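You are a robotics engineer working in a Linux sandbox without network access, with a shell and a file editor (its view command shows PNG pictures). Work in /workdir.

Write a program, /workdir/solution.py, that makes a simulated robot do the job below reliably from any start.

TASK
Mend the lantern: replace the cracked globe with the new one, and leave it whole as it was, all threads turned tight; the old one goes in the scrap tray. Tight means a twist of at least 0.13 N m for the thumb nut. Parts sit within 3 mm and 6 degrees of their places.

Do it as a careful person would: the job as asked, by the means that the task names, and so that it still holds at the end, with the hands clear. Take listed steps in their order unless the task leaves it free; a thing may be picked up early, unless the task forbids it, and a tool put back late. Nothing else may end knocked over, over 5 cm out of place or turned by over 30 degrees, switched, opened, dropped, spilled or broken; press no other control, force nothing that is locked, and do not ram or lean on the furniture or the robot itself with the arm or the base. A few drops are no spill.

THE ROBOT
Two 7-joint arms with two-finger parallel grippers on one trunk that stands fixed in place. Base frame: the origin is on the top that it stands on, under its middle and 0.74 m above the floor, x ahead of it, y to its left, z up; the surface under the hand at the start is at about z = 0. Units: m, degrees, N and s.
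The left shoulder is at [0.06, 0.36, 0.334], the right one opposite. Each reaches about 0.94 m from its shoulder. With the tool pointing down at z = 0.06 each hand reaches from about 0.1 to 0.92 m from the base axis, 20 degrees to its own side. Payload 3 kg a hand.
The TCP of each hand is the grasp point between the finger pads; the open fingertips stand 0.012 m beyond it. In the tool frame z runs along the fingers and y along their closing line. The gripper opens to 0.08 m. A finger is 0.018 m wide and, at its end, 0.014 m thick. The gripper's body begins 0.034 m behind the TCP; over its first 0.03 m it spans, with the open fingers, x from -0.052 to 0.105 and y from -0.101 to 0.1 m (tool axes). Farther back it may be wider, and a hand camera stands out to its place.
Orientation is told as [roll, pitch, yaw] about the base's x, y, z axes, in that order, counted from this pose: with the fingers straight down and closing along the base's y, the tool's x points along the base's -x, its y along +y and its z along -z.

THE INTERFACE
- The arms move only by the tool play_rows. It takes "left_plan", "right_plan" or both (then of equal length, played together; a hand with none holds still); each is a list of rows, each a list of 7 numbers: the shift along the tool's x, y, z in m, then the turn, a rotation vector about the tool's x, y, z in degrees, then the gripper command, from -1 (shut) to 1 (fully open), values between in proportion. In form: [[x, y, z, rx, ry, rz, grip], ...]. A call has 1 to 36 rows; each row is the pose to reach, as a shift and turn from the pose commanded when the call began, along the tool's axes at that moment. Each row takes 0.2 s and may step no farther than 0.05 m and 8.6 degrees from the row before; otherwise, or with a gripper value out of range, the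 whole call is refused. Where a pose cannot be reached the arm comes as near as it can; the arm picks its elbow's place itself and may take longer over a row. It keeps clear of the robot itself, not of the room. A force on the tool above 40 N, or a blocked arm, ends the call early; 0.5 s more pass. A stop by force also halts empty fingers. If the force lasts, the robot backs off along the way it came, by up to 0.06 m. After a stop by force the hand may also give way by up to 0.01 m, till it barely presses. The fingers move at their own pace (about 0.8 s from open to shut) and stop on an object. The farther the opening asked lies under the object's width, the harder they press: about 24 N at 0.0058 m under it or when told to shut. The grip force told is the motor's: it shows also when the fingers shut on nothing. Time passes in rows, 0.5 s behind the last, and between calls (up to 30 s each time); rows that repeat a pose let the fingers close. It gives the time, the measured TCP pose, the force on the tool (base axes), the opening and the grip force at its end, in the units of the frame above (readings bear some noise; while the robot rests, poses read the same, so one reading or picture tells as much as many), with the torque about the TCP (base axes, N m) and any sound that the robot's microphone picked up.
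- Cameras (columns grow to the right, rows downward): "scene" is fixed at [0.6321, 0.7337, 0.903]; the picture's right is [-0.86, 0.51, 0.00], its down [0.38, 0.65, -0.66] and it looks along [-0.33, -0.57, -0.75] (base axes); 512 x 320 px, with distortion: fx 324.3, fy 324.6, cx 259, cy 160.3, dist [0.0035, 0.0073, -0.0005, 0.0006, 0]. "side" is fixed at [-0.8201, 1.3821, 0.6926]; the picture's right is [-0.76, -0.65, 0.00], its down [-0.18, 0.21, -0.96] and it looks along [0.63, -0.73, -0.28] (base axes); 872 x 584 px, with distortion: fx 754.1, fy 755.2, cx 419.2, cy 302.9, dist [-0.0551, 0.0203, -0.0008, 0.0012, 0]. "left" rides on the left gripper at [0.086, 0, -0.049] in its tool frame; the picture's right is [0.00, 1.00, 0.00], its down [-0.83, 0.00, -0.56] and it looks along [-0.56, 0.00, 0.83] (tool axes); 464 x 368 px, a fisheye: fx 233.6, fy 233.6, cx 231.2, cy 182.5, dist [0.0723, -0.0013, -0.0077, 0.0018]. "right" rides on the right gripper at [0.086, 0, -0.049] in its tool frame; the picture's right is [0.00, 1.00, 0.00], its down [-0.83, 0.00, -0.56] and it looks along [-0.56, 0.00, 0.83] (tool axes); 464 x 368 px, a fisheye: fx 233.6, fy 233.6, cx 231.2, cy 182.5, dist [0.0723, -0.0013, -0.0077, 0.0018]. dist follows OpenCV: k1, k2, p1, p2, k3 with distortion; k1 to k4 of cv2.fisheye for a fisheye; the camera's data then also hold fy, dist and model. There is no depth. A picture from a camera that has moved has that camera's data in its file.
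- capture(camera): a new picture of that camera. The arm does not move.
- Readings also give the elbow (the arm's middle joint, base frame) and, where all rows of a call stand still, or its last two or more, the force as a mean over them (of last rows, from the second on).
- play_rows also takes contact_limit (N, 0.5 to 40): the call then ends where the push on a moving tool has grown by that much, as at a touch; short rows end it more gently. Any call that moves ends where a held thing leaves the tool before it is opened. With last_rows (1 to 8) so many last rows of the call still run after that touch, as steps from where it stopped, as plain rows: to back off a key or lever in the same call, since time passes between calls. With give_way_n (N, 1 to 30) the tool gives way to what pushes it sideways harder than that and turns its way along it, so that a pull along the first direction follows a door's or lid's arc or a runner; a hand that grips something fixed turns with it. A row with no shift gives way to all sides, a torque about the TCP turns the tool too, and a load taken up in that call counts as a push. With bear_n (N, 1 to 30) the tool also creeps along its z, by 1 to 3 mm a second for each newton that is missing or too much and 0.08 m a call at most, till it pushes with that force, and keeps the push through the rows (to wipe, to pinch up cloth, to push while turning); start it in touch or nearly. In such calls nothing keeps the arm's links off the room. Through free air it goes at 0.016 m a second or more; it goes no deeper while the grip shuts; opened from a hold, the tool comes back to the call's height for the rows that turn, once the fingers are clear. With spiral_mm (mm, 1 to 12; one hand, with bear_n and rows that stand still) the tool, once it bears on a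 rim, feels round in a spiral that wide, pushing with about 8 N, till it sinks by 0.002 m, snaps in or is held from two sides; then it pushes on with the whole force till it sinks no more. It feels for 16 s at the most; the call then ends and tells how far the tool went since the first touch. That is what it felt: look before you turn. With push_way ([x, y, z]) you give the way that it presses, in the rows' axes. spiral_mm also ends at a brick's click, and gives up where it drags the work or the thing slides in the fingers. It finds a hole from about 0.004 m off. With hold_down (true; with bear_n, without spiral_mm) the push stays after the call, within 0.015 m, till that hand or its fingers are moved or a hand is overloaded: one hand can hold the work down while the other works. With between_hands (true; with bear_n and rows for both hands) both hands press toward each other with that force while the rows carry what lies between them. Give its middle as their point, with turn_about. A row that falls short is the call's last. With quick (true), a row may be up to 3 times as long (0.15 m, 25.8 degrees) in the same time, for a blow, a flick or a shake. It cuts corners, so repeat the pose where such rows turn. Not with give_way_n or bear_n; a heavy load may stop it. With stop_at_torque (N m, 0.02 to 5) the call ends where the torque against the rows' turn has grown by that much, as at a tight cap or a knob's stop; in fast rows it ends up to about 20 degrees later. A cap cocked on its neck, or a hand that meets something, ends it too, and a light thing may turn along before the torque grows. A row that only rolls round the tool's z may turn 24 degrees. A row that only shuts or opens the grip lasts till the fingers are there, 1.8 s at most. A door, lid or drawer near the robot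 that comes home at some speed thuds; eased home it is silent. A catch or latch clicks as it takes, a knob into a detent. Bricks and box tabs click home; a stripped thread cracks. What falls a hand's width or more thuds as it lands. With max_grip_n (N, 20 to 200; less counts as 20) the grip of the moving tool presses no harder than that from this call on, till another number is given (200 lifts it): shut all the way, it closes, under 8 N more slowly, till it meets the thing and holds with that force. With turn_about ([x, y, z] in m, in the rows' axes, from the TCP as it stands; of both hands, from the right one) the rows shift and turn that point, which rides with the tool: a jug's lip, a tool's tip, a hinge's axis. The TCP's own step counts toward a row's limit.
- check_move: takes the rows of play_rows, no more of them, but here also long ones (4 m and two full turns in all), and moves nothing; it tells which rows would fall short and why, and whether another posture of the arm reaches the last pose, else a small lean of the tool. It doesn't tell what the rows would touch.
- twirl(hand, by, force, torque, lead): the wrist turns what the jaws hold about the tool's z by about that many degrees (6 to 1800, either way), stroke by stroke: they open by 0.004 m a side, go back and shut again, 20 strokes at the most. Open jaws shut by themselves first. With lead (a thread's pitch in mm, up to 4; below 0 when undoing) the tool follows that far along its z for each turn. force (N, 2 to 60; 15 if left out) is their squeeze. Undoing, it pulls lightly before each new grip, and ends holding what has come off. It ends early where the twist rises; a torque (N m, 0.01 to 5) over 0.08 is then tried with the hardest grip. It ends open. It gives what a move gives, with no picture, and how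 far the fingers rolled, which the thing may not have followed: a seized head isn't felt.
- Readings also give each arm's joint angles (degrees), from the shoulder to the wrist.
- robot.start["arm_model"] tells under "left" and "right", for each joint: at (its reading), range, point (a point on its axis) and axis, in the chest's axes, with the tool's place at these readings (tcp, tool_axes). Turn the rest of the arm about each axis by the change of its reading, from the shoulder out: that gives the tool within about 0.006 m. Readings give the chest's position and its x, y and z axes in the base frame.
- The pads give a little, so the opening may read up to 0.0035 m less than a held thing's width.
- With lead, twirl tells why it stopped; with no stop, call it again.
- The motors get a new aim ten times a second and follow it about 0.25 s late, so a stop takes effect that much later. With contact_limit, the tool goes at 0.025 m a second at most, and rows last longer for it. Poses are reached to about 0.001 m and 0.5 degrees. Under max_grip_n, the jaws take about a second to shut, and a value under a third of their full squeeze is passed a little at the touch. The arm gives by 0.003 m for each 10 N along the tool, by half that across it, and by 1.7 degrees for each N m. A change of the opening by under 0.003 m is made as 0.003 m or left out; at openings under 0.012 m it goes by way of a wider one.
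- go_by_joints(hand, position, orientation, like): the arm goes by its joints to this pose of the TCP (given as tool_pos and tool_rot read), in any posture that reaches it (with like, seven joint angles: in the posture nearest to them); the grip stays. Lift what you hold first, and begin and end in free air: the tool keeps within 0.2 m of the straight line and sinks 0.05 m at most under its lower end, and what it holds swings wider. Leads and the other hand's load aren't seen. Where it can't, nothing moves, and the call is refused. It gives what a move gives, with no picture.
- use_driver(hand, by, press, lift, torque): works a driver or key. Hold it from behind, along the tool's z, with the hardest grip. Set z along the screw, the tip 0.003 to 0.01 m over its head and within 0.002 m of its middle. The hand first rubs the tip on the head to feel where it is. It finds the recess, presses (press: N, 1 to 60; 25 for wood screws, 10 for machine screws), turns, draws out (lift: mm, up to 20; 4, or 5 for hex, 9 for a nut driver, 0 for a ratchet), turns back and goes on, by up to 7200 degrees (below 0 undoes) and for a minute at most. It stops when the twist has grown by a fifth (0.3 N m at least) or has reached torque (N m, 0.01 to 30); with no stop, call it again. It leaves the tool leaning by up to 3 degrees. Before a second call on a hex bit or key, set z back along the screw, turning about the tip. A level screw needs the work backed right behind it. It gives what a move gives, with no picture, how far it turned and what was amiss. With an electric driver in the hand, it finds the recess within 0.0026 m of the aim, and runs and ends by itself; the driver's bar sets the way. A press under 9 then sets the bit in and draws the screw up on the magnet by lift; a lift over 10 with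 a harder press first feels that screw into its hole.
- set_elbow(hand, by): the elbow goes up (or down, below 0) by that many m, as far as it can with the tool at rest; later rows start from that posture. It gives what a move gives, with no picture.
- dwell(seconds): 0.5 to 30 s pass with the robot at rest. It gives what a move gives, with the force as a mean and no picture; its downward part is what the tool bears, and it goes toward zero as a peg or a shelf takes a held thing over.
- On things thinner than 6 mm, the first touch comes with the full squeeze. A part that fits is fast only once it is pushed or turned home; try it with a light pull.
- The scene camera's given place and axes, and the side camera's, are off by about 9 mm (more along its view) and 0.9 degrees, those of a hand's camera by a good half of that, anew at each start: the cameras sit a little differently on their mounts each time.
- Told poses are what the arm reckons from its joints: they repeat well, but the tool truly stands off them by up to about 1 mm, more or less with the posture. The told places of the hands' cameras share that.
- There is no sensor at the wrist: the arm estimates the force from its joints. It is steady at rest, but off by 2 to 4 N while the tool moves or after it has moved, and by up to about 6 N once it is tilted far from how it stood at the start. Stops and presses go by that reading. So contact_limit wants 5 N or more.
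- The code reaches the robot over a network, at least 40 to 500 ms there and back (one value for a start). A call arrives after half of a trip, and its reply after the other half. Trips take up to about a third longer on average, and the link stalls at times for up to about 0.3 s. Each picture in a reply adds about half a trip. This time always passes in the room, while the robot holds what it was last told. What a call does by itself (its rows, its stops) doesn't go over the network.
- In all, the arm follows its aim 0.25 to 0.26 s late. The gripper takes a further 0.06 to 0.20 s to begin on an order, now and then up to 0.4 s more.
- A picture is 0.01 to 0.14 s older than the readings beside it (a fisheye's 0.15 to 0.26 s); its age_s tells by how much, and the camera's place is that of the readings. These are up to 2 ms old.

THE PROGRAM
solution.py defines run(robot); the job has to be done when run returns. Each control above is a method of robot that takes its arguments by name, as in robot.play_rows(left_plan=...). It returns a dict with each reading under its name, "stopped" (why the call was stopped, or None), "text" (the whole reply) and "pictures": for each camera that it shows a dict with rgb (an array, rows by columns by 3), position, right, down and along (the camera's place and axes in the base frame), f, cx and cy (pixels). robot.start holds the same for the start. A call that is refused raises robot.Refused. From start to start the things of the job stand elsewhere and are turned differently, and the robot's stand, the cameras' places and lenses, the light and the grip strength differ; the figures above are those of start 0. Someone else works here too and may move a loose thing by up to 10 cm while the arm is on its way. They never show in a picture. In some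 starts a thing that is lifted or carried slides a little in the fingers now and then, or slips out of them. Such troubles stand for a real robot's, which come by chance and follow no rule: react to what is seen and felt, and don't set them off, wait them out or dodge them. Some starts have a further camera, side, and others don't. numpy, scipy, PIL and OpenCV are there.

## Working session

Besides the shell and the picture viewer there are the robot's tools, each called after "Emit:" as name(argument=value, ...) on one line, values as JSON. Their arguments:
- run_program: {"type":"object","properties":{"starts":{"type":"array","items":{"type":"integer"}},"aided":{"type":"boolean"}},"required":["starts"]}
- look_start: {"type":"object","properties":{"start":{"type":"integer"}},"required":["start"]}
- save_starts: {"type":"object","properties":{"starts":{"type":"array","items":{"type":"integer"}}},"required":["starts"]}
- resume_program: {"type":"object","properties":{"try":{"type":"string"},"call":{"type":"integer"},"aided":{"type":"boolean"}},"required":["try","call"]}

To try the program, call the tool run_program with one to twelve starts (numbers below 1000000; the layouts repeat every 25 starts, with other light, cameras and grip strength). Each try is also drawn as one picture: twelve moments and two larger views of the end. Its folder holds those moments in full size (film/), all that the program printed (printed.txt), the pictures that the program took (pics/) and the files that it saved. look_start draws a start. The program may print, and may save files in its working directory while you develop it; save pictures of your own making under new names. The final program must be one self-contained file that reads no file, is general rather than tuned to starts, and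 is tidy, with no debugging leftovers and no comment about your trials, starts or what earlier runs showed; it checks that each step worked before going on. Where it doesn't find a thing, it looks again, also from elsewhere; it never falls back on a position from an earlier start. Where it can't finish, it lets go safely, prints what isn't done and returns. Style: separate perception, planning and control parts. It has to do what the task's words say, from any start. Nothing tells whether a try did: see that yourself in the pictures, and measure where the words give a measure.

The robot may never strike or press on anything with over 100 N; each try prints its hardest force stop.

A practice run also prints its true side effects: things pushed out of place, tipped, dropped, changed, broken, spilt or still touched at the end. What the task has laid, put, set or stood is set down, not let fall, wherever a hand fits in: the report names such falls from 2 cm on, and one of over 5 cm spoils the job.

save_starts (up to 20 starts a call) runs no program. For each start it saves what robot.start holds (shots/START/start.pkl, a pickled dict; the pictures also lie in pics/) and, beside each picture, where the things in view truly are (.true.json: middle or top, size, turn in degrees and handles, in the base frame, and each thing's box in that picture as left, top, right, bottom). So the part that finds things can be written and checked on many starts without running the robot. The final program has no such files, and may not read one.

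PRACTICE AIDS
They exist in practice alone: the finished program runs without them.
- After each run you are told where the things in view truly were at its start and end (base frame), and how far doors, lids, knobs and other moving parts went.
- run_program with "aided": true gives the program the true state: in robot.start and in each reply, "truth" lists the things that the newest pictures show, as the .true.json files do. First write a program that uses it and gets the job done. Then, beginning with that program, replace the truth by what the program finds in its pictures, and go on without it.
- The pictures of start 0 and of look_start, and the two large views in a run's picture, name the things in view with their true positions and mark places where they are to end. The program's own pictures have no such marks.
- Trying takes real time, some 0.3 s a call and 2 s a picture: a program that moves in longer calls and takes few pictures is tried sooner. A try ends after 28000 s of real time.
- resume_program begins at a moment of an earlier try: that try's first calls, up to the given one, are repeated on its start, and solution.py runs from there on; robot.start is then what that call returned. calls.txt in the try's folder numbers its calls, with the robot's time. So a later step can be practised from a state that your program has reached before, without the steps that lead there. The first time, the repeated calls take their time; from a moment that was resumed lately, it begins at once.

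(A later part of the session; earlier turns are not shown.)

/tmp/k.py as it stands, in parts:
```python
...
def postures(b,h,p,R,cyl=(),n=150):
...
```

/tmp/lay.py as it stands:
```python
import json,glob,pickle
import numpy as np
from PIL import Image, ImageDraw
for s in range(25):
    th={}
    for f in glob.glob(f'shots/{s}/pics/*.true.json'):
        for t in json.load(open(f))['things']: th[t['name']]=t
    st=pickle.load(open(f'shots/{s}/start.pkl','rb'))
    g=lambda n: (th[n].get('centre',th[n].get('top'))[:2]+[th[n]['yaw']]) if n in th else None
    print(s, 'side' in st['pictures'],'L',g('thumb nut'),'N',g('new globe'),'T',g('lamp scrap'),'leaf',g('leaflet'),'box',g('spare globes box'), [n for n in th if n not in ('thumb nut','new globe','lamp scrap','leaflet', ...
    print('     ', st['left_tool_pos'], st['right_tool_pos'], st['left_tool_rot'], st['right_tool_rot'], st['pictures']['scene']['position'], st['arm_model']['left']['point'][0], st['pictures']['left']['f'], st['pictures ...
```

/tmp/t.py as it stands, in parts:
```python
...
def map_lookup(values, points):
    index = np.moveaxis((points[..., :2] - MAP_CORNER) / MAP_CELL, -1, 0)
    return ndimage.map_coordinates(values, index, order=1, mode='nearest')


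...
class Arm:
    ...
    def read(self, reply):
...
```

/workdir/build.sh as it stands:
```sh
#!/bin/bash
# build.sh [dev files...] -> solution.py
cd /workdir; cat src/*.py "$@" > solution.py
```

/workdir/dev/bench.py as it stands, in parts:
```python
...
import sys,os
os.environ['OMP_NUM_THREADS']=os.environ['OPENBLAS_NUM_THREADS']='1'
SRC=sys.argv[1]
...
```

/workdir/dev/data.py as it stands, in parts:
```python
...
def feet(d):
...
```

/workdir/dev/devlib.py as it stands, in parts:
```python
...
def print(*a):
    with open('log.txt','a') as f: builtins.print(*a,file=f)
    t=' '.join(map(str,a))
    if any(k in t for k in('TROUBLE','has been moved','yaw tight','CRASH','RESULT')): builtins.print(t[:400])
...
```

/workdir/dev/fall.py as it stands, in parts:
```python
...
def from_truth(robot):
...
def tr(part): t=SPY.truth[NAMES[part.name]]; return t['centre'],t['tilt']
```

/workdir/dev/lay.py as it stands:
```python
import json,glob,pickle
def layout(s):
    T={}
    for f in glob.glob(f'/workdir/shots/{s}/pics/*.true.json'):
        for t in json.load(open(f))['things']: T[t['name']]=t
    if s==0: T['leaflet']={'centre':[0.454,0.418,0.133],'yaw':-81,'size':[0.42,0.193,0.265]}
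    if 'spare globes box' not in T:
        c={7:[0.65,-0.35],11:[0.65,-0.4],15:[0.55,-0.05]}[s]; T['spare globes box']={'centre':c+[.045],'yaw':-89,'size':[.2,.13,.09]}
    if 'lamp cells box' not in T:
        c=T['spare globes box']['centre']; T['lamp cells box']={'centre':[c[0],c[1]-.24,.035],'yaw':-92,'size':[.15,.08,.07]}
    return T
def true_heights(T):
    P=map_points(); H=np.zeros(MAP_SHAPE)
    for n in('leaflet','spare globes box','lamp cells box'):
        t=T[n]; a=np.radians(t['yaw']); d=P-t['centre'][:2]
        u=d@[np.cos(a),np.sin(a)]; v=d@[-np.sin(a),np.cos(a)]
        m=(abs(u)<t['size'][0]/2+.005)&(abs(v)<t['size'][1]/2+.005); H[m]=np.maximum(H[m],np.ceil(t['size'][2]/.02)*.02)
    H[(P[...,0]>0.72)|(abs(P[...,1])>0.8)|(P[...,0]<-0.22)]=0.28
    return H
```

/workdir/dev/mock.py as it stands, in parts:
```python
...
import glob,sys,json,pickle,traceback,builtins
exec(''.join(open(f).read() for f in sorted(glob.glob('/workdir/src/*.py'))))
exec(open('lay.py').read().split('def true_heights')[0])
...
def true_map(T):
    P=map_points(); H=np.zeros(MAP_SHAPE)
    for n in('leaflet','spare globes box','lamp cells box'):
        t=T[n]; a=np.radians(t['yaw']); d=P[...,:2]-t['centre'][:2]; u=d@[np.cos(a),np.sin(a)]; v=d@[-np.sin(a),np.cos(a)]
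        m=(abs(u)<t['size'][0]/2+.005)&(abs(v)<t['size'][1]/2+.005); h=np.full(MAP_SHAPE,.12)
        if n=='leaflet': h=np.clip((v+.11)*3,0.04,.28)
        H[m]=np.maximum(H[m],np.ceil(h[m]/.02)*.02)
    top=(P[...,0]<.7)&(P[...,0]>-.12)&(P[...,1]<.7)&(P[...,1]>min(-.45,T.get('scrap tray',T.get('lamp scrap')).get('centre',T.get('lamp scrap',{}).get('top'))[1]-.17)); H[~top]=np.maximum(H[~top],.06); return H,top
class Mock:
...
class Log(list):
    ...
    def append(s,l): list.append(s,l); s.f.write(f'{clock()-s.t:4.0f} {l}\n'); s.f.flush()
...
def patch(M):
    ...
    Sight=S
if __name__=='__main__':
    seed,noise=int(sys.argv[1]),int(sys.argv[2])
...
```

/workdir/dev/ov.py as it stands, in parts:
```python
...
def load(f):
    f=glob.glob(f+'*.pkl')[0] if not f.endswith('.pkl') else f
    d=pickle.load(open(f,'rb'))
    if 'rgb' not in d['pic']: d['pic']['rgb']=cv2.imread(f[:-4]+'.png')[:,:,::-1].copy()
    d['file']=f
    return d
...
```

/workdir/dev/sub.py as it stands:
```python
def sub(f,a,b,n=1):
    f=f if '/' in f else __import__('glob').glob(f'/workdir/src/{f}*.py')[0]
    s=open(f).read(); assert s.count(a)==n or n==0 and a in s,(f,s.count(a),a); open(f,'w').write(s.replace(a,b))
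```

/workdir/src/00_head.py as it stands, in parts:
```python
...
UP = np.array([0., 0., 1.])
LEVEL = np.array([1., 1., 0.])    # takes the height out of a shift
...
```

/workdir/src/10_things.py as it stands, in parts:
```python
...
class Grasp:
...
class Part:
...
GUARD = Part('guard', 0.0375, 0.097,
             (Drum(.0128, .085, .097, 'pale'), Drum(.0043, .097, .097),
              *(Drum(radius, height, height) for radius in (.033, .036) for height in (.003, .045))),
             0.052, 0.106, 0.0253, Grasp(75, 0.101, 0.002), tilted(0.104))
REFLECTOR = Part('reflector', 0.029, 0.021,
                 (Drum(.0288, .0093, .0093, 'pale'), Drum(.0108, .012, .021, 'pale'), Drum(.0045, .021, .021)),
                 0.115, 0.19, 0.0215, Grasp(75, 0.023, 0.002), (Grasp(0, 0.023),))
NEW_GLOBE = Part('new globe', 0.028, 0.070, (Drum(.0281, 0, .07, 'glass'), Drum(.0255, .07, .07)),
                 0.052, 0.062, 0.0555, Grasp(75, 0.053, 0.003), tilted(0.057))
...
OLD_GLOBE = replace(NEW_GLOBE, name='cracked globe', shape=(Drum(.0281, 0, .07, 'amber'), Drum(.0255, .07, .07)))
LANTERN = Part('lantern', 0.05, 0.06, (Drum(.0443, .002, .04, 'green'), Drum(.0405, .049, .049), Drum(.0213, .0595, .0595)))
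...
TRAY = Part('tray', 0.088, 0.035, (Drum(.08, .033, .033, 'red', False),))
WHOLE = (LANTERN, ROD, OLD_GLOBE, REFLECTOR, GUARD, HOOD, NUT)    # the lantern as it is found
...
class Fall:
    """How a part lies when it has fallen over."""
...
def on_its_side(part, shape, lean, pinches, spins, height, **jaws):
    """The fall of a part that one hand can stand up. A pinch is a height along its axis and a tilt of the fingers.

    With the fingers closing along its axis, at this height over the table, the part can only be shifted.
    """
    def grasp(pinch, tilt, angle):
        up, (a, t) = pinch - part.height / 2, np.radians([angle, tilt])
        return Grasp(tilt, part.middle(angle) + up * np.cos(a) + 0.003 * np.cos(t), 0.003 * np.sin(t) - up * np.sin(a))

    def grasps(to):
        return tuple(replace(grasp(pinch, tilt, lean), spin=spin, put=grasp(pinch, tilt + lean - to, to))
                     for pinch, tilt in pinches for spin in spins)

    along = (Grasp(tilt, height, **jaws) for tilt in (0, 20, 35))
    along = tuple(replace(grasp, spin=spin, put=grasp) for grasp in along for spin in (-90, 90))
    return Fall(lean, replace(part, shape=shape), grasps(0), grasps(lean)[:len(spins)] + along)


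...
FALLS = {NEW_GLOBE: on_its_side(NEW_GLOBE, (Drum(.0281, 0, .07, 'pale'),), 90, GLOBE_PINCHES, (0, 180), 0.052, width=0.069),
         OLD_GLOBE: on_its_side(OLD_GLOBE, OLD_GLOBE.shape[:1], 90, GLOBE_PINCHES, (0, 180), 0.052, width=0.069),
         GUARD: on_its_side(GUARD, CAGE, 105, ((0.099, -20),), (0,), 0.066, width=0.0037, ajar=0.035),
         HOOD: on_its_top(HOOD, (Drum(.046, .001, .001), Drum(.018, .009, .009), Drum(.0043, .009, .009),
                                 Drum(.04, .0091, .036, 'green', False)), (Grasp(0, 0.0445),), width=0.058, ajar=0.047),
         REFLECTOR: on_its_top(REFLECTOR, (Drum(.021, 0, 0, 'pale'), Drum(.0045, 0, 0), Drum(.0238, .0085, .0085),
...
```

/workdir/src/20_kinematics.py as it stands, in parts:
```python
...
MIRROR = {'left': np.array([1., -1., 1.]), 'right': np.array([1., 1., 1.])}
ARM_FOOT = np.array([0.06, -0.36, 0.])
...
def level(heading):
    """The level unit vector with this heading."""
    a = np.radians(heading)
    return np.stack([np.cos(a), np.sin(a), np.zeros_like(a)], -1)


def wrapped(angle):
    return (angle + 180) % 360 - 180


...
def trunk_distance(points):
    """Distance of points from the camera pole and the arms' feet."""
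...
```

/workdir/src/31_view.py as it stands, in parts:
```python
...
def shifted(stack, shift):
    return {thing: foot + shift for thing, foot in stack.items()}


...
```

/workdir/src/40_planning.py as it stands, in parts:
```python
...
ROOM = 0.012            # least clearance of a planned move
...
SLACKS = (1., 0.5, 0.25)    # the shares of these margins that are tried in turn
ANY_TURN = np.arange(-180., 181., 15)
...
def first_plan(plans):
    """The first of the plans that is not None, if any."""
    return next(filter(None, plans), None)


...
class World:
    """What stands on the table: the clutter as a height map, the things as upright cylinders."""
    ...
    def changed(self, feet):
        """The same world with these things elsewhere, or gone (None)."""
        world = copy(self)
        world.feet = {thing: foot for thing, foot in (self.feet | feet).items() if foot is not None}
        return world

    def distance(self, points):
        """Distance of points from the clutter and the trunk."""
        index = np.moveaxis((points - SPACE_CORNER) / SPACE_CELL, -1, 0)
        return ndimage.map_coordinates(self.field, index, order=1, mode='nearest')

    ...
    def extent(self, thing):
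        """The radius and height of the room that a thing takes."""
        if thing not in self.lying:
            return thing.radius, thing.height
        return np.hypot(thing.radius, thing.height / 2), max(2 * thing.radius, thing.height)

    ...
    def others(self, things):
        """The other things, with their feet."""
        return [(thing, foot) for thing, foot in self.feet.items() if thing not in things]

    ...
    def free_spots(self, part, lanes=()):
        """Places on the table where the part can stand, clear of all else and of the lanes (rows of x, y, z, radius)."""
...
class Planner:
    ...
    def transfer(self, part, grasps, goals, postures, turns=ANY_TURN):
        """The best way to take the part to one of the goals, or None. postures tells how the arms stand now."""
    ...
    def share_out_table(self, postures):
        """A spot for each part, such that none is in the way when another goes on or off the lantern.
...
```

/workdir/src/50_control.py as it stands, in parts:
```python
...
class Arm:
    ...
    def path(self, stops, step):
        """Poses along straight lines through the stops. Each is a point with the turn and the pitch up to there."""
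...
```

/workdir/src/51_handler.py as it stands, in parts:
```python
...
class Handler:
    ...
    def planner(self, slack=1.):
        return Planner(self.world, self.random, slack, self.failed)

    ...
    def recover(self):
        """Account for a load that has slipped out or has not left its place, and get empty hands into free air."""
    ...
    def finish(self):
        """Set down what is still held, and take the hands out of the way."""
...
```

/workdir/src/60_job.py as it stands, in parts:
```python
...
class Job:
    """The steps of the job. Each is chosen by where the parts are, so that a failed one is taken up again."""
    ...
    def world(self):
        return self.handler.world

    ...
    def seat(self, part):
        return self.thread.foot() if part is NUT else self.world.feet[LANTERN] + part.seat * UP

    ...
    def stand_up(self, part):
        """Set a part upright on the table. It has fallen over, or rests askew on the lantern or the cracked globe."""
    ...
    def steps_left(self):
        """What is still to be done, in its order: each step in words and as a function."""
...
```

```bash
cd /workdir/dev; cat > lie.py <<'E'
# python3 lie.py srcdir ids... : is there a plan for a part that has rolled against something? (planning only)
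import sys,os
os.environ['OMP_NUM_THREADS']=os.environ['OPENBLAS_NUM_THREADS']='1'
SRC=sys.argv[1]
exec(open('mock.py').read().split("if __name__")[0].replace('/workdir/src/',SRC+'/'))
bare_share=lambda v,f:None
def obstacles(M,W,part,p):
    o={}
    for n in('leaflet','spare globes box','lamp cells box'):
        t=M.T[n]; a=np.radians(t['yaw']); d=p[:2]-t['centre'][:2]; u=d@[np.cos(a),np.sin(a)]; v=d@[-np.sin(a),np.cos(a)]
        o[n.split()[-1]+n[0]]=np.hypot(max(abs(u)-t['size'][0]/2,0),max(abs(v)-t['size'][1]/2,0))+.008*(n=='leaflet')
    for q,g in W.others([part]): o[q.name]=np.hypot(*(p-g)[:2])-q.radius*(.85 if q is TRAY else 1)
    o['post']=np.hypot(*p[:2])-.048
    if abs(p[1])>.15: o['foot']=trunk_distance(p[None]+.02*UP)[0]+.015
    return o
def case(k):
    global print,covered
    n=k%25; print=lambda *a:None; r=np.random.default_rng(k); M=Mock(n,r,0); patch(M); covered=lambda v,a,b:np.array(list(M.feet.values()))*LEVEL
    job=Job(M); H=job.handler; f=f'/tmp/spots{n}.pk'; BY={p.name:p for p in WHOLE+(NEW_GLOBE,)}
    H.world=W=World(*M.map).changed(M.feet)
    if not os.path.exists(f): pickle.dump({p.name:v for p,v in H.planner().share_out_table(H.postures()).items()},open(f,'wb'))
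    job.spots={BY[p]:v for p,v in pickle.load(open(f,'rb')).items()}
    part=GUARD if k%3==0 else NEW_GLOBE
    W.feet|=job.spots; W.feet[REFLECTOR]=W.feet[OLD_GLOBE]+.063*UP
    if part is GUARD: W.feet|={NEW_GLOBE:job.seat(NEW_GLOBE),REFLECTOR:job.seat(REFLECTOR),OLD_GLOBE:W.feet[TRAY]+.004*UP}
    for _ in range(1000):
        p=(W.feet[part]+r.uniform(0,.6)*(W.feet[LANTERN]-W.feet[part]))*LEVEL; h=r.uniform(0,360); hit=None
        for i in range(100):
            o=[obstacles(M,W,part,p+s*level(h)) for s in np.array([-1,0,1])*(part.height/2-.012)]; g={x:min(a.get(x,1) for a in o) for x in o[1]}
            if min(g.values())<part.radius: hit=min(g,key=g.get); break
            p=p+.003*level(h+90)
        if hit and i>0 and map_lookup(W.inside,p[None])[0]>.02: break
    W.feet[part]=p; W.lying[part]=(h+180*r.integers(2),FALLS[part].lean)
    return job,part,hit,p
if __name__=='__main__':
  for k in map(int,sys.argv[2:]):
    job,part,hit,p=case(k); H=job.handler; got=[]; t=clock()
    def move_part(part,grasps,goals,turns=ANY_TURN,slacks=SLACKS):
        plan=first_plan(H.planner(s).transfer(part,grasps,goals,H.postures(),turns) for s in slacks); got.append(plan); return plan is not None
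    H.move_part=move_part; res='NONE'
    for i in range(5):
        try: job.stand_up(part); g=got[-1].grasp; res=f'ok cut {H.world.cramped.get(part,0):.3f} tilt {g.tilt} spin {g.spin}'; break
        except Trouble: pass
    builtins.print(k,part.name.split()[-1],hit.replace(' ','_'),res,p[:2].round(2),round(H.world.lying[part][0]),f'{clock()-t:.0f}s',flush=True)
E
(timeout 560 python3 lie.py ../src $(seq 0 2 98) > /tmp/lie_a0.txt 2>&1 &  timeout 560 python3 lie.py ../src $(seq 1 2 99) > /tmp/lie_a1.txt 2>&1; wait); cat /tmp/lie_a?.txt | wc -l; cat /tmp/lie_a?.txt | awk '{print $2,$3,$4}' | sort | uniq -c; grep -h NONE /tmp/lie_a?.txt
```

```text
18
      3 globe foot NONE
      1 globe foot ok
      1 globe guard ok
      3 globe lantern ok
      1 globe post ok
      1 globe thumb_nut ok
      2 globe tray NONE
      2 guard boxl ok
      1 guard foot NONE
      1 guard lantern ok
      1 guard thumb_nut ok
      1 guard tray ok
0 guard foot NONE [0.08 0.25] 6 3s
8 globe foot NONE [0.16 0.28] 355 9s
16 globe tray NONE [ 0.19 -0.46] 335 8s
20 globe foot NONE [ 0.12 -0.27] 346 9s
22 globe foot NONE [0.08 0.24] 252 6s
11 globe tray NONE [ 0.19 -0.35] 360 9s
```

```bash
cd /workdir/dev; cat /tmp/lie_a?.txt
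```

```text
0 guard foot NONE [0.08 0.25] 6 3s
2 globe foot ok cut 0.000 tilt -5 spin 0 [-0.   -0.23] 107 3s
4 globe lantern ok cut 0.000 tilt 0 spin 90 [0.15 0.08] 316 15s
6 guard boxl ok cut 0.000 tilt -20 spin 0 [ 0.5  -0.14] 486 7s
8 globe foot NONE [0.16 0.28] 355 9s
10 globe post ok cut 0.024 tilt -5 spin 0 [0.09 0.02] 49 9s
12 guard thumb_nut ok cut 0.000 tilt 0 spin 90 [0.4 0. ] 341 43s
14 globe lantern ok cut 0.000 tilt -23 spin 0 [0.14 0.05] 310 4s
16 globe tray NONE [ 0.19 -0.46] 335 8s
18 guard boxl ok cut 0.000 tilt 35 spin -90 [ 0.47 -0.34] 438 5s
20 globe foot NONE [ 0.12 -0.27] 346 9s
22 globe foot NONE [0.08 0.24] 252 6s
1 globe guard ok cut 0.000 tilt -15 spin 0 [0.35 0.14] 342 10s
3 guard tray ok cut 0.000 tilt -20 spin 0 [ 0.25 -0.09] 85 2s
5 globe lantern ok cut 0.012 tilt -5 spin 0 [0.27 0.23] 291 11s
7 globe thumb_nut ok cut 0.000 tilt -15 spin 180 [ 0.4  -0.12] 494 13s
9 guard lantern ok cut 0.000 tilt 75 spin None [0.08 0.15] 282 5s
11 globe tray NONE [ 0.19 -0.35] 360 9s
```

```bash
cd /workdir/dev; cat > runlie.sh <<'E'
#!/bin/bash
# runlie.sh SRC tag ids...
cd /workdir/dev; s=$1; t=$2; shift 2; echo "$@" | tr ' ' '\n' | xargs -P2 -n5 python3 lie.py $s > /workdir/pics/lie_$t.txt 2>&1
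E
chmod +x runlie.sh; ./runlie.sh ../old/src_ctx11 a $(seq 0 149); awk '{print $2,$3,$4}' ../pics/lie_a.txt | sort | uniq -c | tr -s ' ' | tr '\n' ';'; grep NONE ../pics/lie_a.txt | sort -k3
```

```text
Still running in the background as job /tmp/bash_jobs.1000/a2b2d9a54908 (pid 5581).
```

```bash
cat /tmp/bash_jobs.1000/a2b2d9a54908/stdout; grep -c "cut 0.0[123]" /workdir/pics/lie_a.txt
```

```text
 1 globe boxl ok; 3 globe boxs ok; 18 globe foot NONE; 1 globe foot ok; 8 globe guard ok; 3 globe hood ok; 26 globe lantern ok; 3 globe leafletl NONE; 9 globe leafletl ok; 4 globe post ok; 2 globe reflector ok; 9 globe thumb_nut ok; 2 globe tray NONE; 11 globe tray ok; 3 guard boxl ok; 2 guard boxs ok; 9 guard foot NONE; 1 guard hood ok; 1 guard lantern NONE; 10 guard lantern ok; 1 guard leafletl NONE; 2 guard leafletl ok; 1 guard post ok; 9 guard thumb_nut ok; 11 guard tray ok;95 globe foot NONE [ 0.07 -0.24] 137 8s
108 guard foot NONE [ 0.08 -0.23] 306 32s
35 globe foot NONE [ 0.08 -0.26] 345 9s
136 globe foot NONE [ 0.09 -0.25] 134 9s
20 globe foot NONE [ 0.12 -0.27] 346 8s
121 globe foot NONE [ 0.15 -0.32] 107 8s
146 globe foot NONE [ 0.16 -0.31] 316 8s
81 guard foot NONE [ 0.17 -0.33] 291 2s
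24 guard foot NONE [ 0.19 -0.33] 326 3s
93 guard foot NONE [ 0.21 -0.36] 337 2s
75 guard foot NONE [-0.06  0.21] 235 41s
104 globe foot NONE [0.04 0.24] 225 32s
79 globe foot NONE [0.05 0.24] 45 14s
22 globe foot NONE [0.08 0.24] 252 6s
122 globe foot NONE [0.08 0.24] 75 6s
123 guard foot NONE [0.08 0.25] 199 2s
0 guard foot NONE [0.08 0.25] 6 4s
113 globe foot NONE [0.11 0.26] 234 6s
67 globe foot NONE [0.12 0.28] 46 10s
135 guard foot NONE [0.13 0.23] 101 2s
97 globe foot NONE [0.13 0.27] 532 19s
83 globe foot NONE [0.14 0.28] 16 8s
141 guard foot NONE [0.15 0.26] 539 3s
142 globe foot NONE [0.15 0.3 ] 39 8s
8 globe foot NONE [0.16 0.28] 355 10s
100 globe foot NONE [0.16 0.3 ] 195 9s
130 globe foot NONE [0.17 0.32] 208 8s
105 guard lantern NONE [0.18 0.26] 537 91s
13 globe leafletl NONE [0.28 0.39] 521 6s
119 globe leafletl NONE [0.29 0.31] 497 40s
58 globe leafletl NONE [0.31 0.39] 497 10s
126 guard leafletl NONE [0.37 0.4 ] 519 3s
11 globe tray NONE [ 0.19 -0.35] 360 14s
16 globe tray NONE [ 0.19 -0.46] 335 9s
27
```

```bash
cd /workdir/dev; python3 - <<'E'
from sub import sub
sub('10',"for tilt in (0, 20, 35))","for tilt in (0, 20, 35, 55))")
E
grep NONE ../pics/lie_a.txt | awk '{print $1}' | tr '\n' ' ' > ../pics/none_ids.txt; timeout 570 ./runlie.sh ../src b $(cat ../pics/none_ids.txt); sort -k4 ../pics/lie_b.txt
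```

```text
35 globe foot NONE [ 0.08 -0.26] 345 9s
121 globe foot NONE [ 0.15 -0.32] 107 9s
11 globe tray NONE [ 0.19 -0.35] 360 9s
16 globe tray NONE [ 0.19 -0.46] 335 37s
93 guard foot NONE [ 0.21 -0.36] 337 26s
22 globe foot NONE [0.08 0.24] 252 7s
122 globe foot NONE [0.08 0.24] 75 6s
67 globe foot NONE [0.12 0.28] 46 9s
135 guard foot NONE [0.13 0.23] 101 25s
97 globe foot NONE [0.13 0.27] 532 20s
8 globe foot NONE [0.16 0.28] 355 22s
130 globe foot NONE [0.17 0.32] 208 10s
13 globe leafletl NONE [0.28 0.39] 521 7s
119 globe leafletl NONE [0.29 0.31] 497 42s
58 globe leafletl NONE [0.31 0.39] 497 9s
126 guard leafletl NONE [0.37 0.4 ] 519 3s
105 guard lantern ok cut 0.000 tilt 55 spin -90 [0.18 0.26] 537 4s
108 guard foot ok cut 0.012 tilt 55 spin -90 [ 0.08 -0.23] 306 5s
20 globe foot ok cut 0.012 tilt 55 spin -90 [ 0.12 -0.27] 346 5s
81 guard foot ok cut 0.012 tilt 55 spin -90 [ 0.17 -0.33] 291 7s
24 guard foot ok cut 0.012 tilt 55 spin -90 [ 0.19 -0.33] 326 4s
75 guard foot ok cut 0.012 tilt 55 spin -90 [-0.06  0.21] 235 3s
104 globe foot ok cut 0.012 tilt 55 spin -90 [0.04 0.24] 225 8s
123 guard foot ok cut 0.012 tilt 55 spin -90 [0.08 0.25] 199 5s
141 guard foot ok cut 0.012 tilt 55 spin -90 [0.15 0.26] 539 4s
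136 globe foot ok cut 0.012 tilt 55 spin 90 [ 0.09 -0.25] 134 6s
79 globe foot ok cut 0.012 tilt 55 spin 90 [0.05 0.24] 45 9s
0 guard foot ok cut 0.012 tilt 55 spin 90 [0.08 0.25] 6 5s
83 globe foot ok cut 0.012 tilt 55 spin 90 [0.14 0.28] 16 4s
142 globe foot ok cut 0.012 tilt 55 spin 90 [0.15 0.3 ] 39 7s
146 globe foot ok cut 0.024 tilt 55 spin -90 [ 0.16 -0.31] 316 8s
100 globe foot ok cut 0.024 tilt 55 spin -90 [0.16 0.3 ] 195 8s
95 globe foot ok cut 0.024 tilt 55 spin 90 [ 0.07 -0.24] 137 8s
113 globe foot ok cut 0.036 tilt 55 spin -90 [0.11 0.26] 234 12s
```

```bash
cd /workdir/dev; grep -n "load=" ../src/*.py | cut -c1-150; python3 - <<'E'
from sub import sub
sub('40',"""            part, grasp = load
            rooms += [self.distance(tcp + (rise - grasp.height) * UP) - part.radius for rise in (0.01, part.height)]
""","""            part, grasp = load
            reach, hang = part.extent(bool(grasp.put))[0], (grasp.put or grasp).height
            rooms += [self.distance(tcp + (rise - hang) * UP) - reach for rise in (0.01, part.height)]
""")
sub('40',"""- radius - part.radius
                    rooms.append(np.where(tcp[:, 2] - grasp.height - top > ROOM, 1, across))""","""- radius - reach
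                    rooms.append(np.where(tcp[:, 2] - hang - top > ROOM, 1, across))""")
sub('40',"for part, cut in self.cramped.items() if part in self.feet)","for part, cut in self.cramped.items() if part in self.feet and not load)")
sub('40',"""        \"\"\"The radius and height of the room that a thing takes.\"\"\"
        if thing not in self.lying:
            return thing.radius, thing.height
        return np.hypot(thing.radius, thing.height / 2), max(2 * thing.radius, thing.height)
""","""        return thing.extent(thing in self.lying)
""")
sub('10',"""    def middle(self, lean):""","""    def extent(self, lying):
        \"\"\"The radius and height of the room that the part takes.\"\"\"
        if not lying:
            return self.radius, self.height
        return np.hypot(self.radius, self.height / 2), max(2 * self.radius, self.height)

    def middle(self, lean):""")
sub('40',"load=(part, put))","load=(part, grasp))",2)
sub('40',"| bool(grasp.put or part in self.world.cramped)","| (put.tilt != grasp.tilt)")
E
timeout 570 ./runlie.sh ../src c $(grep NONE ../pics/lie_b.txt | awk '{print $1}'); sort -k4 ../pics/lie_c.txt
```

```text
../src/40_planning.py:115:    def clearance(self, hand, joints, idle=None, skip=(), load=None):
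../src/40_planning.py:335:            stop, check = ways['stops'][:, index], dict(skip=there) if index < 2 else dict(skip=carried, load=(part, put))
../src/40_planning.py:338:        ways = ways.follow(grasp_point(ways['goal'], ways['heading'], put), skip=at_goal, load=(part, put))
35 globe foot NONE [ 0.08 -0.26] 345 9s
121 globe foot NONE [ 0.15 -0.32] 107 9s
11 globe tray NONE [ 0.19 -0.35] 360 10s
22 globe foot NONE [0.08 0.24] 252 8s
122 globe foot NONE [0.08 0.24] 75 7s
67 globe foot NONE [0.12 0.28] 46 9s
135 guard foot NONE [0.13 0.23] 101 31s
97 globe foot NONE [0.13 0.27] 532 22s
8 globe foot NONE [0.16 0.28] 355 27s
130 globe foot NONE [0.17 0.32] 208 9s
13 globe leafletl NONE [0.28 0.39] 521 6s
58 globe leafletl NONE [0.31 0.39] 497 9s
126 guard leafletl NONE [0.37 0.4 ] 519 3s
93 guard foot ok cut 0.012 tilt 55 spin -90 [ 0.21 -0.36] 337 5s
16 globe tray ok cut 0.012 tilt 55 spin 90 [ 0.19 -0.46] 335 6s
119 globe leafletl ok cut 0.024 tilt 20 spin 90 [0.29 0.31] 497 5s
```

```bash
cd /workdir/dev; python3 - <<'E'
from sub import sub
sub('10',"""    With the fingers closing along its axis, at this height over the table, the part can only be shifted.
""","""    The part can only be shifted where the fingers come from beyond its top, or close along its axis at this height.
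""")
sub('10',"""    along = (Grasp(tilt, height, **jaws) for tilt in (0, 20, 35, 55))
    along = tuple(replace(grasp, spin=spin, put=grasp) for grasp in along for spin in (-90, 90))
    return Fall(lean, replace(part, shape=shape), grasps(0), grasps(lean)[:len(spins)] + along)
""","""    end = grasp(pinches[0][0] + 0.003, -45, lean)
    holds = [(Grasp(45, end.height, -end.short), spin + 180) for spin in spins]
    holds += [(Grasp(tilt, height, **jaws), spin) for tilt in (0, 20, 35, 55) for spin in (-90, 90)]
    shifts = grasps(lean)[:len(spins)] + tuple(replace(hold, spin=spin, put=hold) for hold, spin in holds)
    return Fall(lean, replace(part, shape=shape), grasps(0), shifts)
""")
E
timeout 570 ./runlie.sh ../src d $(grep NONE ../pics/lie_c.txt | awk '{print $1}'); sort -k4 ../pics/lie_d.txt; cut -c1-250 fall.py
```

```text
35 globe foot NONE [ 0.08 -0.26] 345 9s
121 globe foot NONE [ 0.15 -0.32] 107 10s
67 globe foot NONE [0.12 0.28] 46 9s
135 guard foot NONE [0.13 0.23] 101 30s
97 globe foot NONE [0.13 0.27] 532 21s
130 globe foot NONE [0.17 0.32] 208 10s
13 globe leafletl NONE [0.28 0.39] 521 7s
58 globe leafletl NONE [0.31 0.39] 497 10s
126 guard leafletl NONE [0.37 0.4 ] 519 4s
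8 globe foot ok cut 0.000 tilt 45 spin 180 [0.16 0.28] 355 5s
122 globe foot ok cut 0.012 tilt 45 spin 360 [0.08 0.24] 75 5s
11 globe tray ok cut 0.024 tilt 45 spin 180 [ 0.19 -0.35] 360 7s
22 globe foot ok cut 0.024 tilt 45 spin 180 [0.08 0.24] 252 6s
# harness: take up a resumed state, with the places from the truth
def from_truth(robot):
    global SPY
    SPY=Spy(robot); J=SPY.job=Job(SPY); H=J.handler
    H.world.field[:]=trunk_distance(np.moveaxis(np.indices(SPACE_SHAPE),0,-1)*SPACE_CELL+SPACE_CORNER)
    views=H.look_round(0.); top=table_top(views); feet={}; lying={}
    for p in (*WHOLE,TRAY,NEW_GLOBE):
        t=SPY.truth[NAMES[p.name]]; feet[p]=true_foot(p)
        if t.get('tilt',0)>8: feet[p]=feet[p]*LEVEL; lying[p]=(0,t['tilt'])
    H.world=World(clutter_heights(views,top,feet),top).changed(feet); H.world.lying=lying
    J.spots={}; J.thread.undone=OFF_THREAD; J.thread.tight=False
    print('   ',{p.name:(f.round(2).tolist(),lying.get(p,(0,0))[1]) for p,f in feet.items() if p.fit})
    return J,H
def tr(part): t=SPY.truth[NAMES[part.name]]; return t['centre'],t['tilt']
```

```bash
cd /workdir/dev; cat > e91.py <<'E'
# resumed end state with a lying part: get it out, try the new grasps, put it by an arm's foot, get it out again
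def one(J):
    words,step=J.steps_left()[0]; print(words)
    try: step(); return True
    except Exception as t: print(f'  {t}'); J.handler.recover()
def settle(J):
    for _ in range(4):
        if J.handler.missing or J.handler.load: one(J)
def get_out(J,part):
    H=J.handler; p=H.world.feet[part]
    for _ in range(10):
        settle(J)
        if np.linalg.norm(H.world.feet[part]-p)>.05 or part not in H.world.lying: break
        one(J)
    print('  OUT',tr(part))
def run(robot):
    J,H=from_truth(robot); H.first_edges=0; H.first_bare=1.
    try:
        part=next(iter(H.world.lying)); H.missing=[part]; fall=FALLS[part]
        get_out(J,part)
        for tilt in (45,55):
            gs=[g for g in fall.shifts if g.tilt==tilt]
            try: ok=H.move_part(part,gs,[s for s in H.world.free_spots(part) if abs(s[0]-.36)<.1 and abs(s[1])<.3 and np.linalg.norm(s-H.world.feet[part])>.03])
            except Trouble as t: ok=t; H.recover()
            settle(J); print('  FORCED',tilt,ok,tr(part))
        # by a foot
        gs=[g for g in fall.shifts if g.tilt==55]; ext=Part.extent; done=False
        for hand,a in (('right',45),('left',-45),('right',25),('left',-25)):
            goal=ARM_FOOT*MIRROR[hand]+(.092+part.radius-.006)*level(a); hd=H.world.lying[part][0]
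            Part.extent=lambda s,l:(-.02,s.height) if s is part else ext(s,l)
            try: done=H.move_part(part,gs,[goal],np.array([wrapped(a+90-hd),wrapped(a-90-hd)]))
            except Trouble as t: done=t; H.recover()
            Part.extent=ext
            if done: break
        settle(J); print('  FOOT',hand,a,done,tr(part))
        get_out(J,part)
        for _ in range(6):
            settle(J)
            if part in H.world.lying: one(J)
        print('  END',tr(part)); H.finish()
    except Exception: print('CRASH',traceback.format_exc()[-900:],echo=True)
E
cd ..; ./build.sh dev/watch.py dev/fall.py dev/e91.py
```

```text
(no output)
```

Emit:
resume_program(try="084_start1058", call=916, aided=true)

```text
start 1058: the program ran to its end; ended at 1734 s after 37 calls; force stops 0; side effects: lamp guard is still touched; picture: runs/086_start1058/film.png
truly, at the start (base frame, m): lantern base middle [0.022, 0.207, 0.095], turned -79.0 degrees; new globe middle [0.184, 0.235, 0.035], turned 46.0 degrees; wire guard middle [0.022, 0.21, 0.101], turned -79.0 degrees; lantern hood middle [0.022, 0.21, 0.158], turned -79.0 degrees; thumb nut middle [0.022, 0.21, 0.186], turned -79.0 degrees; cracked globe middle [0.022, 0.21, 0.087], turned -79.0 degrees; lamp scrap top [0.175, 0.032, 0.004], turned -174.0 degrees; leaflet middle [0.407, 0.547, 0.133], turned -78.0 degrees; spare globes box middle [0.55, 0.0, 0.045], turned -89.0 degrees
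truly, at the end (base frame, m): lantern base middle [0.025, 0.204, 0.095], turned -76.0 degrees; new globe middle [0.024, 0.206, 0.087], turned -18.0 degrees; lantern reflector middle [0.024, 0.207, 0.126], turned -78.0 degrees; wire guard middle [0.058, -0.076, 0.044], turned 145.0 degrees; lantern hood middle [0.39, -0.272, 0.018], turned -80.0 degrees; thumb nut middle [0.42, 0.148, 0.01], turned -140.0 degrees; cracked globe middle [0.177, 0.034, 0.039], turned -57.0 degrees; lamp scrap top [0.175, 0.032, 0.004], turned -174.0 degrees; scrap tray middle [0.175, 0.032, 0.018], turned -174.0 degrees
37   OUT ([0.058, -0.076, 0.044], 134)
37 CRASH 7, colour='', edged=True, offset=(0.0, 0.0, 0.0)), Drum(radius=0.033, bottom=0.003, top=0.003, colour='', edged=True, offset=(0.0, 0.0, 0.0)), Drum(radius=0.033, bottom=0.045, top=0.045, colour='', edged=True, offset=(0.0, 0.0, 0.0)), Drum(radius=0.036, bottom=0.003, top=0.003, colour='', edged=True, offset=(0.0, 0.0, 0.0)), Drum(radius=0.036, bottom=0.045, top=0.045, colour='', edged=True, offset=(0.0, 0.0, 0.0))), seat=0.052, meets=0.106, width=0.0253, fit=Grasp(tilt=75, height=0.101, short=0.002, spin=None, put=None, width=None, ajar=0.08), loose=(Grasp(tilt=0, height=0.104, short=0.0, spin=None, put=None, width=None, ajar=0.08), Grasp(tilt=20, height=0.104, short=0.0, spin=None, put=None, width=None, ajar=0.08), Grasp(tilt=-25, height=0.104, short=0.0, spin=None, put=None, width=None, ajar=0.08), Grasp(tilt=40, height=0.104, short=0.002, spin=None, put=None, width=None, ajar=0.
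```

Emit:
resume_program(try="085_start1058", call=565, aided=true)

```text
start 1058: the program ran to its end; ended at 1979 s after 359 calls; force stops 0; side effects: none; picture: runs/087_start1058/film.png
truly, at the start (base frame, m): lantern base middle [0.022, 0.207, 0.095], turned -79.0 degrees; new globe middle [0.184, 0.235, 0.035], turned 46.0 degrees; wire guard middle [0.022, 0.21, 0.101], turned -79.0 degrees; lantern hood middle [0.022, 0.21, 0.158], turned -79.0 degrees; thumb nut middle [0.022, 0.21, 0.186], turned -79.0 degrees; cracked globe middle [0.022, 0.21, 0.087], turned -79.0 degrees; lamp scrap top [0.175, 0.032, 0.004], turned -174.0 degrees; leaflet middle [0.407, 0.547, 0.133], turned -78.0 degrees; spare globes box middle [0.55, 0.0, 0.045], turned -89.0 degrees
truly, at the end (base frame, m): lantern base middle [0.025, 0.204, 0.095], turned -76.0 degrees; new globe middle [0.327, 0.348, 0.028], turned 18.0 degrees; lantern reflector middle [0.361, -0.122, 0.074], turned -106.0 degrees; wire guard middle [0.332, 0.199, 0.048], turned -99.0 degrees; lantern hood middle [0.361, -0.002, 0.018], turned -75.0 degrees; thumb nut middle [0.298, 0.117, 0.01], turned -147.0 degrees; cracked globe middle [0.361, -0.123, 0.035], turned -106.0 degrees; lamp scrap top [0.175, 0.032, 0.004], turned -174.0 degrees
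37   there is no way to move the new globe
45   the fingers met something on their way to the new globe
125   OUT ([0.327, 0.348, 0.028], 90)
142   FORCED 45 the fingers met something on their way to the new globe ([0.327, 0.348, 0.028], 90)
142   FORCED 55 False ([0.327, 0.348, 0.028], 90)
142   FOOT left -25 False ([0.327, 0.348, 0.028], 90)
152   the fingers met something on their way to the new globe
273   OUT ([0.327, 0.348, 0.028], 90)
288   the fingers met something on their way to the new globe
355   the way of the right hand is not free
356   END ([0.327, 0.348, 0.028], 90)
```

```bash
cd /workdir; grep -v CRASH runs/086_start1058/log.txt | cut -c1-200 | head -12; echo; awk '$1<=80' runs/087_start1058/log.txt | grep -v "\[truth\]" | cut -c1-180 | tail -40; ls runs/086_start1058/*.png | tail -3; ls runs/087_start1058/*.png | sed -n 11,14p
```

```text
  28   1716     {'cracked globe': ([0.18, 0.03, 0.0], 0), 'reflector': ([0.02, 0.21, 0.12], 0), 'guard': ([0.06, -0.08, -0.0], 134), 'hood': ([0.39, -0.27, 0.0], 0), 'thumb nut': ([0.42, 0.15, 0.0], 0
  28   1716 look for the guard
  33   1726       [truth] p009_l_seek guard off [0.0, 0.0, -4.5] tilt 134
  37   1733       [truth] p010_l_seek guard off [0.0, 0.0, -4.5] tilt 134
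  37   1733       fallen p010_l_seek guard fine 2 0.30 [0.042, 0.0, -0.0] [139.0, 0.0] true [0.058, -0.076, 0.044] 134
  37   1733       fallen p010_l_seek guard fine 2 0.28 [0.063, -0.018, 0.001] [320.0, 105.0] true [0.058, -0.076, 0.044] 134
  37   1733   OUT ([0.058, -0.076, 0.044], 134)


  37   1032      recovered; missing [] load None
  37   1032 stand the new globe up
  37   1032   there is no way to move the new globe
  37   1032      recovered; missing [] load None
  37   1032 stand the new globe up
  37   1032   there is no way to move the new globe
  37   1032      recovered; missing [] load None
  37   1032 stand the new globe up
  37   1032      left tilt 45 hd 468.81706152238024 goal [ 0.18 -0.15  0.  ] merit -11.2
  40   1045       fallen p011_l_look new globe fine 1 0.32 [0.329, 0.355, -0.0] [-6.0, 0.0] true [0.327, 0.348, 0.028] 90
  40   1045       fallen p011_l_look new globe fine 1 0.62 [0.329, 0.347, 0.0] [108.0, 90.0] true [0.327, 0.348, 0.028] 90
  43   1054       fallen p012_l_look new globe fine 1 0.22 [0.323, 0.349, 0.001] [-12.0, 0.0] true [0.327, 0.348, 0.028] 90
  43   1054       fallen p012_l_look new globe fine 1 0.65 [0.329, 0.348, -0.001] [109.0, 91.0] true [0.327, 0.348, 0.028] 90
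  45   1056       [stop] play_rows stopped in row 3 (left hand): the force on the tool changed by as much as was asked; the commanded pose now li
  45   1058   the fingers met something on their way to the new globe
  46   1065      recovered; missing [] load None
  46   1065 stand the new globe up
  46   1065      right tilt 45 hd 468.6463839246517 goal [ 0.15 -0.15  0.  ] merit -12.6
  55   1090       fallen p013_r_look new globe fine 1 0.32 [0.326, 0.354, 0.0] [-3.0, 0.0] true [0.327, 0.348, 0.028] 90
  55   1090       fallen p013_r_look new globe fine 1 0.59 [0.327, 0.348, -0.003] [109.0, 90.0] true [0.327, 0.348, 0.028] 90
  58   1099       fallen p014_r_look new globe fine 1 0.29 [0.323, 0.349, -0.0] [-25.0, -0.0] true [0.327, 0.348, 0.028] 90
  58   1099       fallen p014_r_look new globe fine 1 0.46 [0.329, 0.348, -0.004] [109.0, 91.0] true [0.327, 0.348, 0.028] 90
  60   1101       [stop] play_rows stopped in row 4 (right hand): the force on the tool changed by as much as was asked; the commanded pose now l
  60   1103   the fingers met something on their way to the new globe
  61   1110      recovered; missing [] load None
  61   1110 stand the new globe up
  61   1110      right tilt 45 hd 469.2205788236807 goal [ 0.3  -0.27  0.  ] merit -12.9
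  65   1120       fallen p015_r_look new globe fine 1 0.30 [0.327, 0.355, 0.0] [12.0, 0.0] true [0.327, 0.348, 0.028] 90
  65   1120       fallen p015_r_look new globe fine 1 0.60 [0.327, 0.347, -0.003] [108.0, 90.0] true [0.327, 0.348, 0.028] 90
  68   1129       fallen p016_r_look new globe fine 1 0.28 [0.324, 0.348, 0.001] [-24.0, -0.0] true [0.327, 0.348, 0.028] 90
  68   1129       fallen p016_r_look new globe fine 1 0.53 [0.328, 0.348, -0.006] [108.0, 90.0] true [0.327, 0.348, 0.028] 90
  70   1131       [stop] play_rows stopped in row 5 (right hand): the force on the tool changed by as much as was asked; the commanded pose now l
  70   1133   the fingers met something on their way to the new globe
  71   1140      recovered; missing [] load None
  71   1140 stand the new globe up
  71   1140      right tilt 45 hd 468.23633954257235 goal [ 0.36 -0.27  0.  ] merit -12.8
  77   1154       fallen p017_r_look new globe fine 1 0.34 [0.326, 0.354, 0.0] [1.0, 0.0] true [0.327, 0.348, 0.028] 90
  77   1154       fallen p017_r_look new globe fine 1 0.57 [0.327, 0.348, -0.003] [108.0, 90.0] true [0.327, 0.348, 0.028] 90
  80   1163       fallen p018_r_look new globe fine 1 0.28 [0.324, 0.348, 0.0] [-16.0, -0.0] true [0.327, 0.348, 0.028] 90
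  80   1163       fallen p018_r_look new globe fine 1 0.55 [0.328, 0.348, -0.006] [109.0, 90.0] true [0.327, 0.348, 0.028] 90
runs/086_start1058/p008_l_survey.png
runs/086_start1058/p009_l_seek.png
runs/086_start1058/p010_l_seek.png
runs/087_start1058/p010_l_seek.png
runs/087_start1058/p011_l_look.png
runs/087_start1058/p012_l_look.png
runs/087_start1058/p013_r_look.png
```

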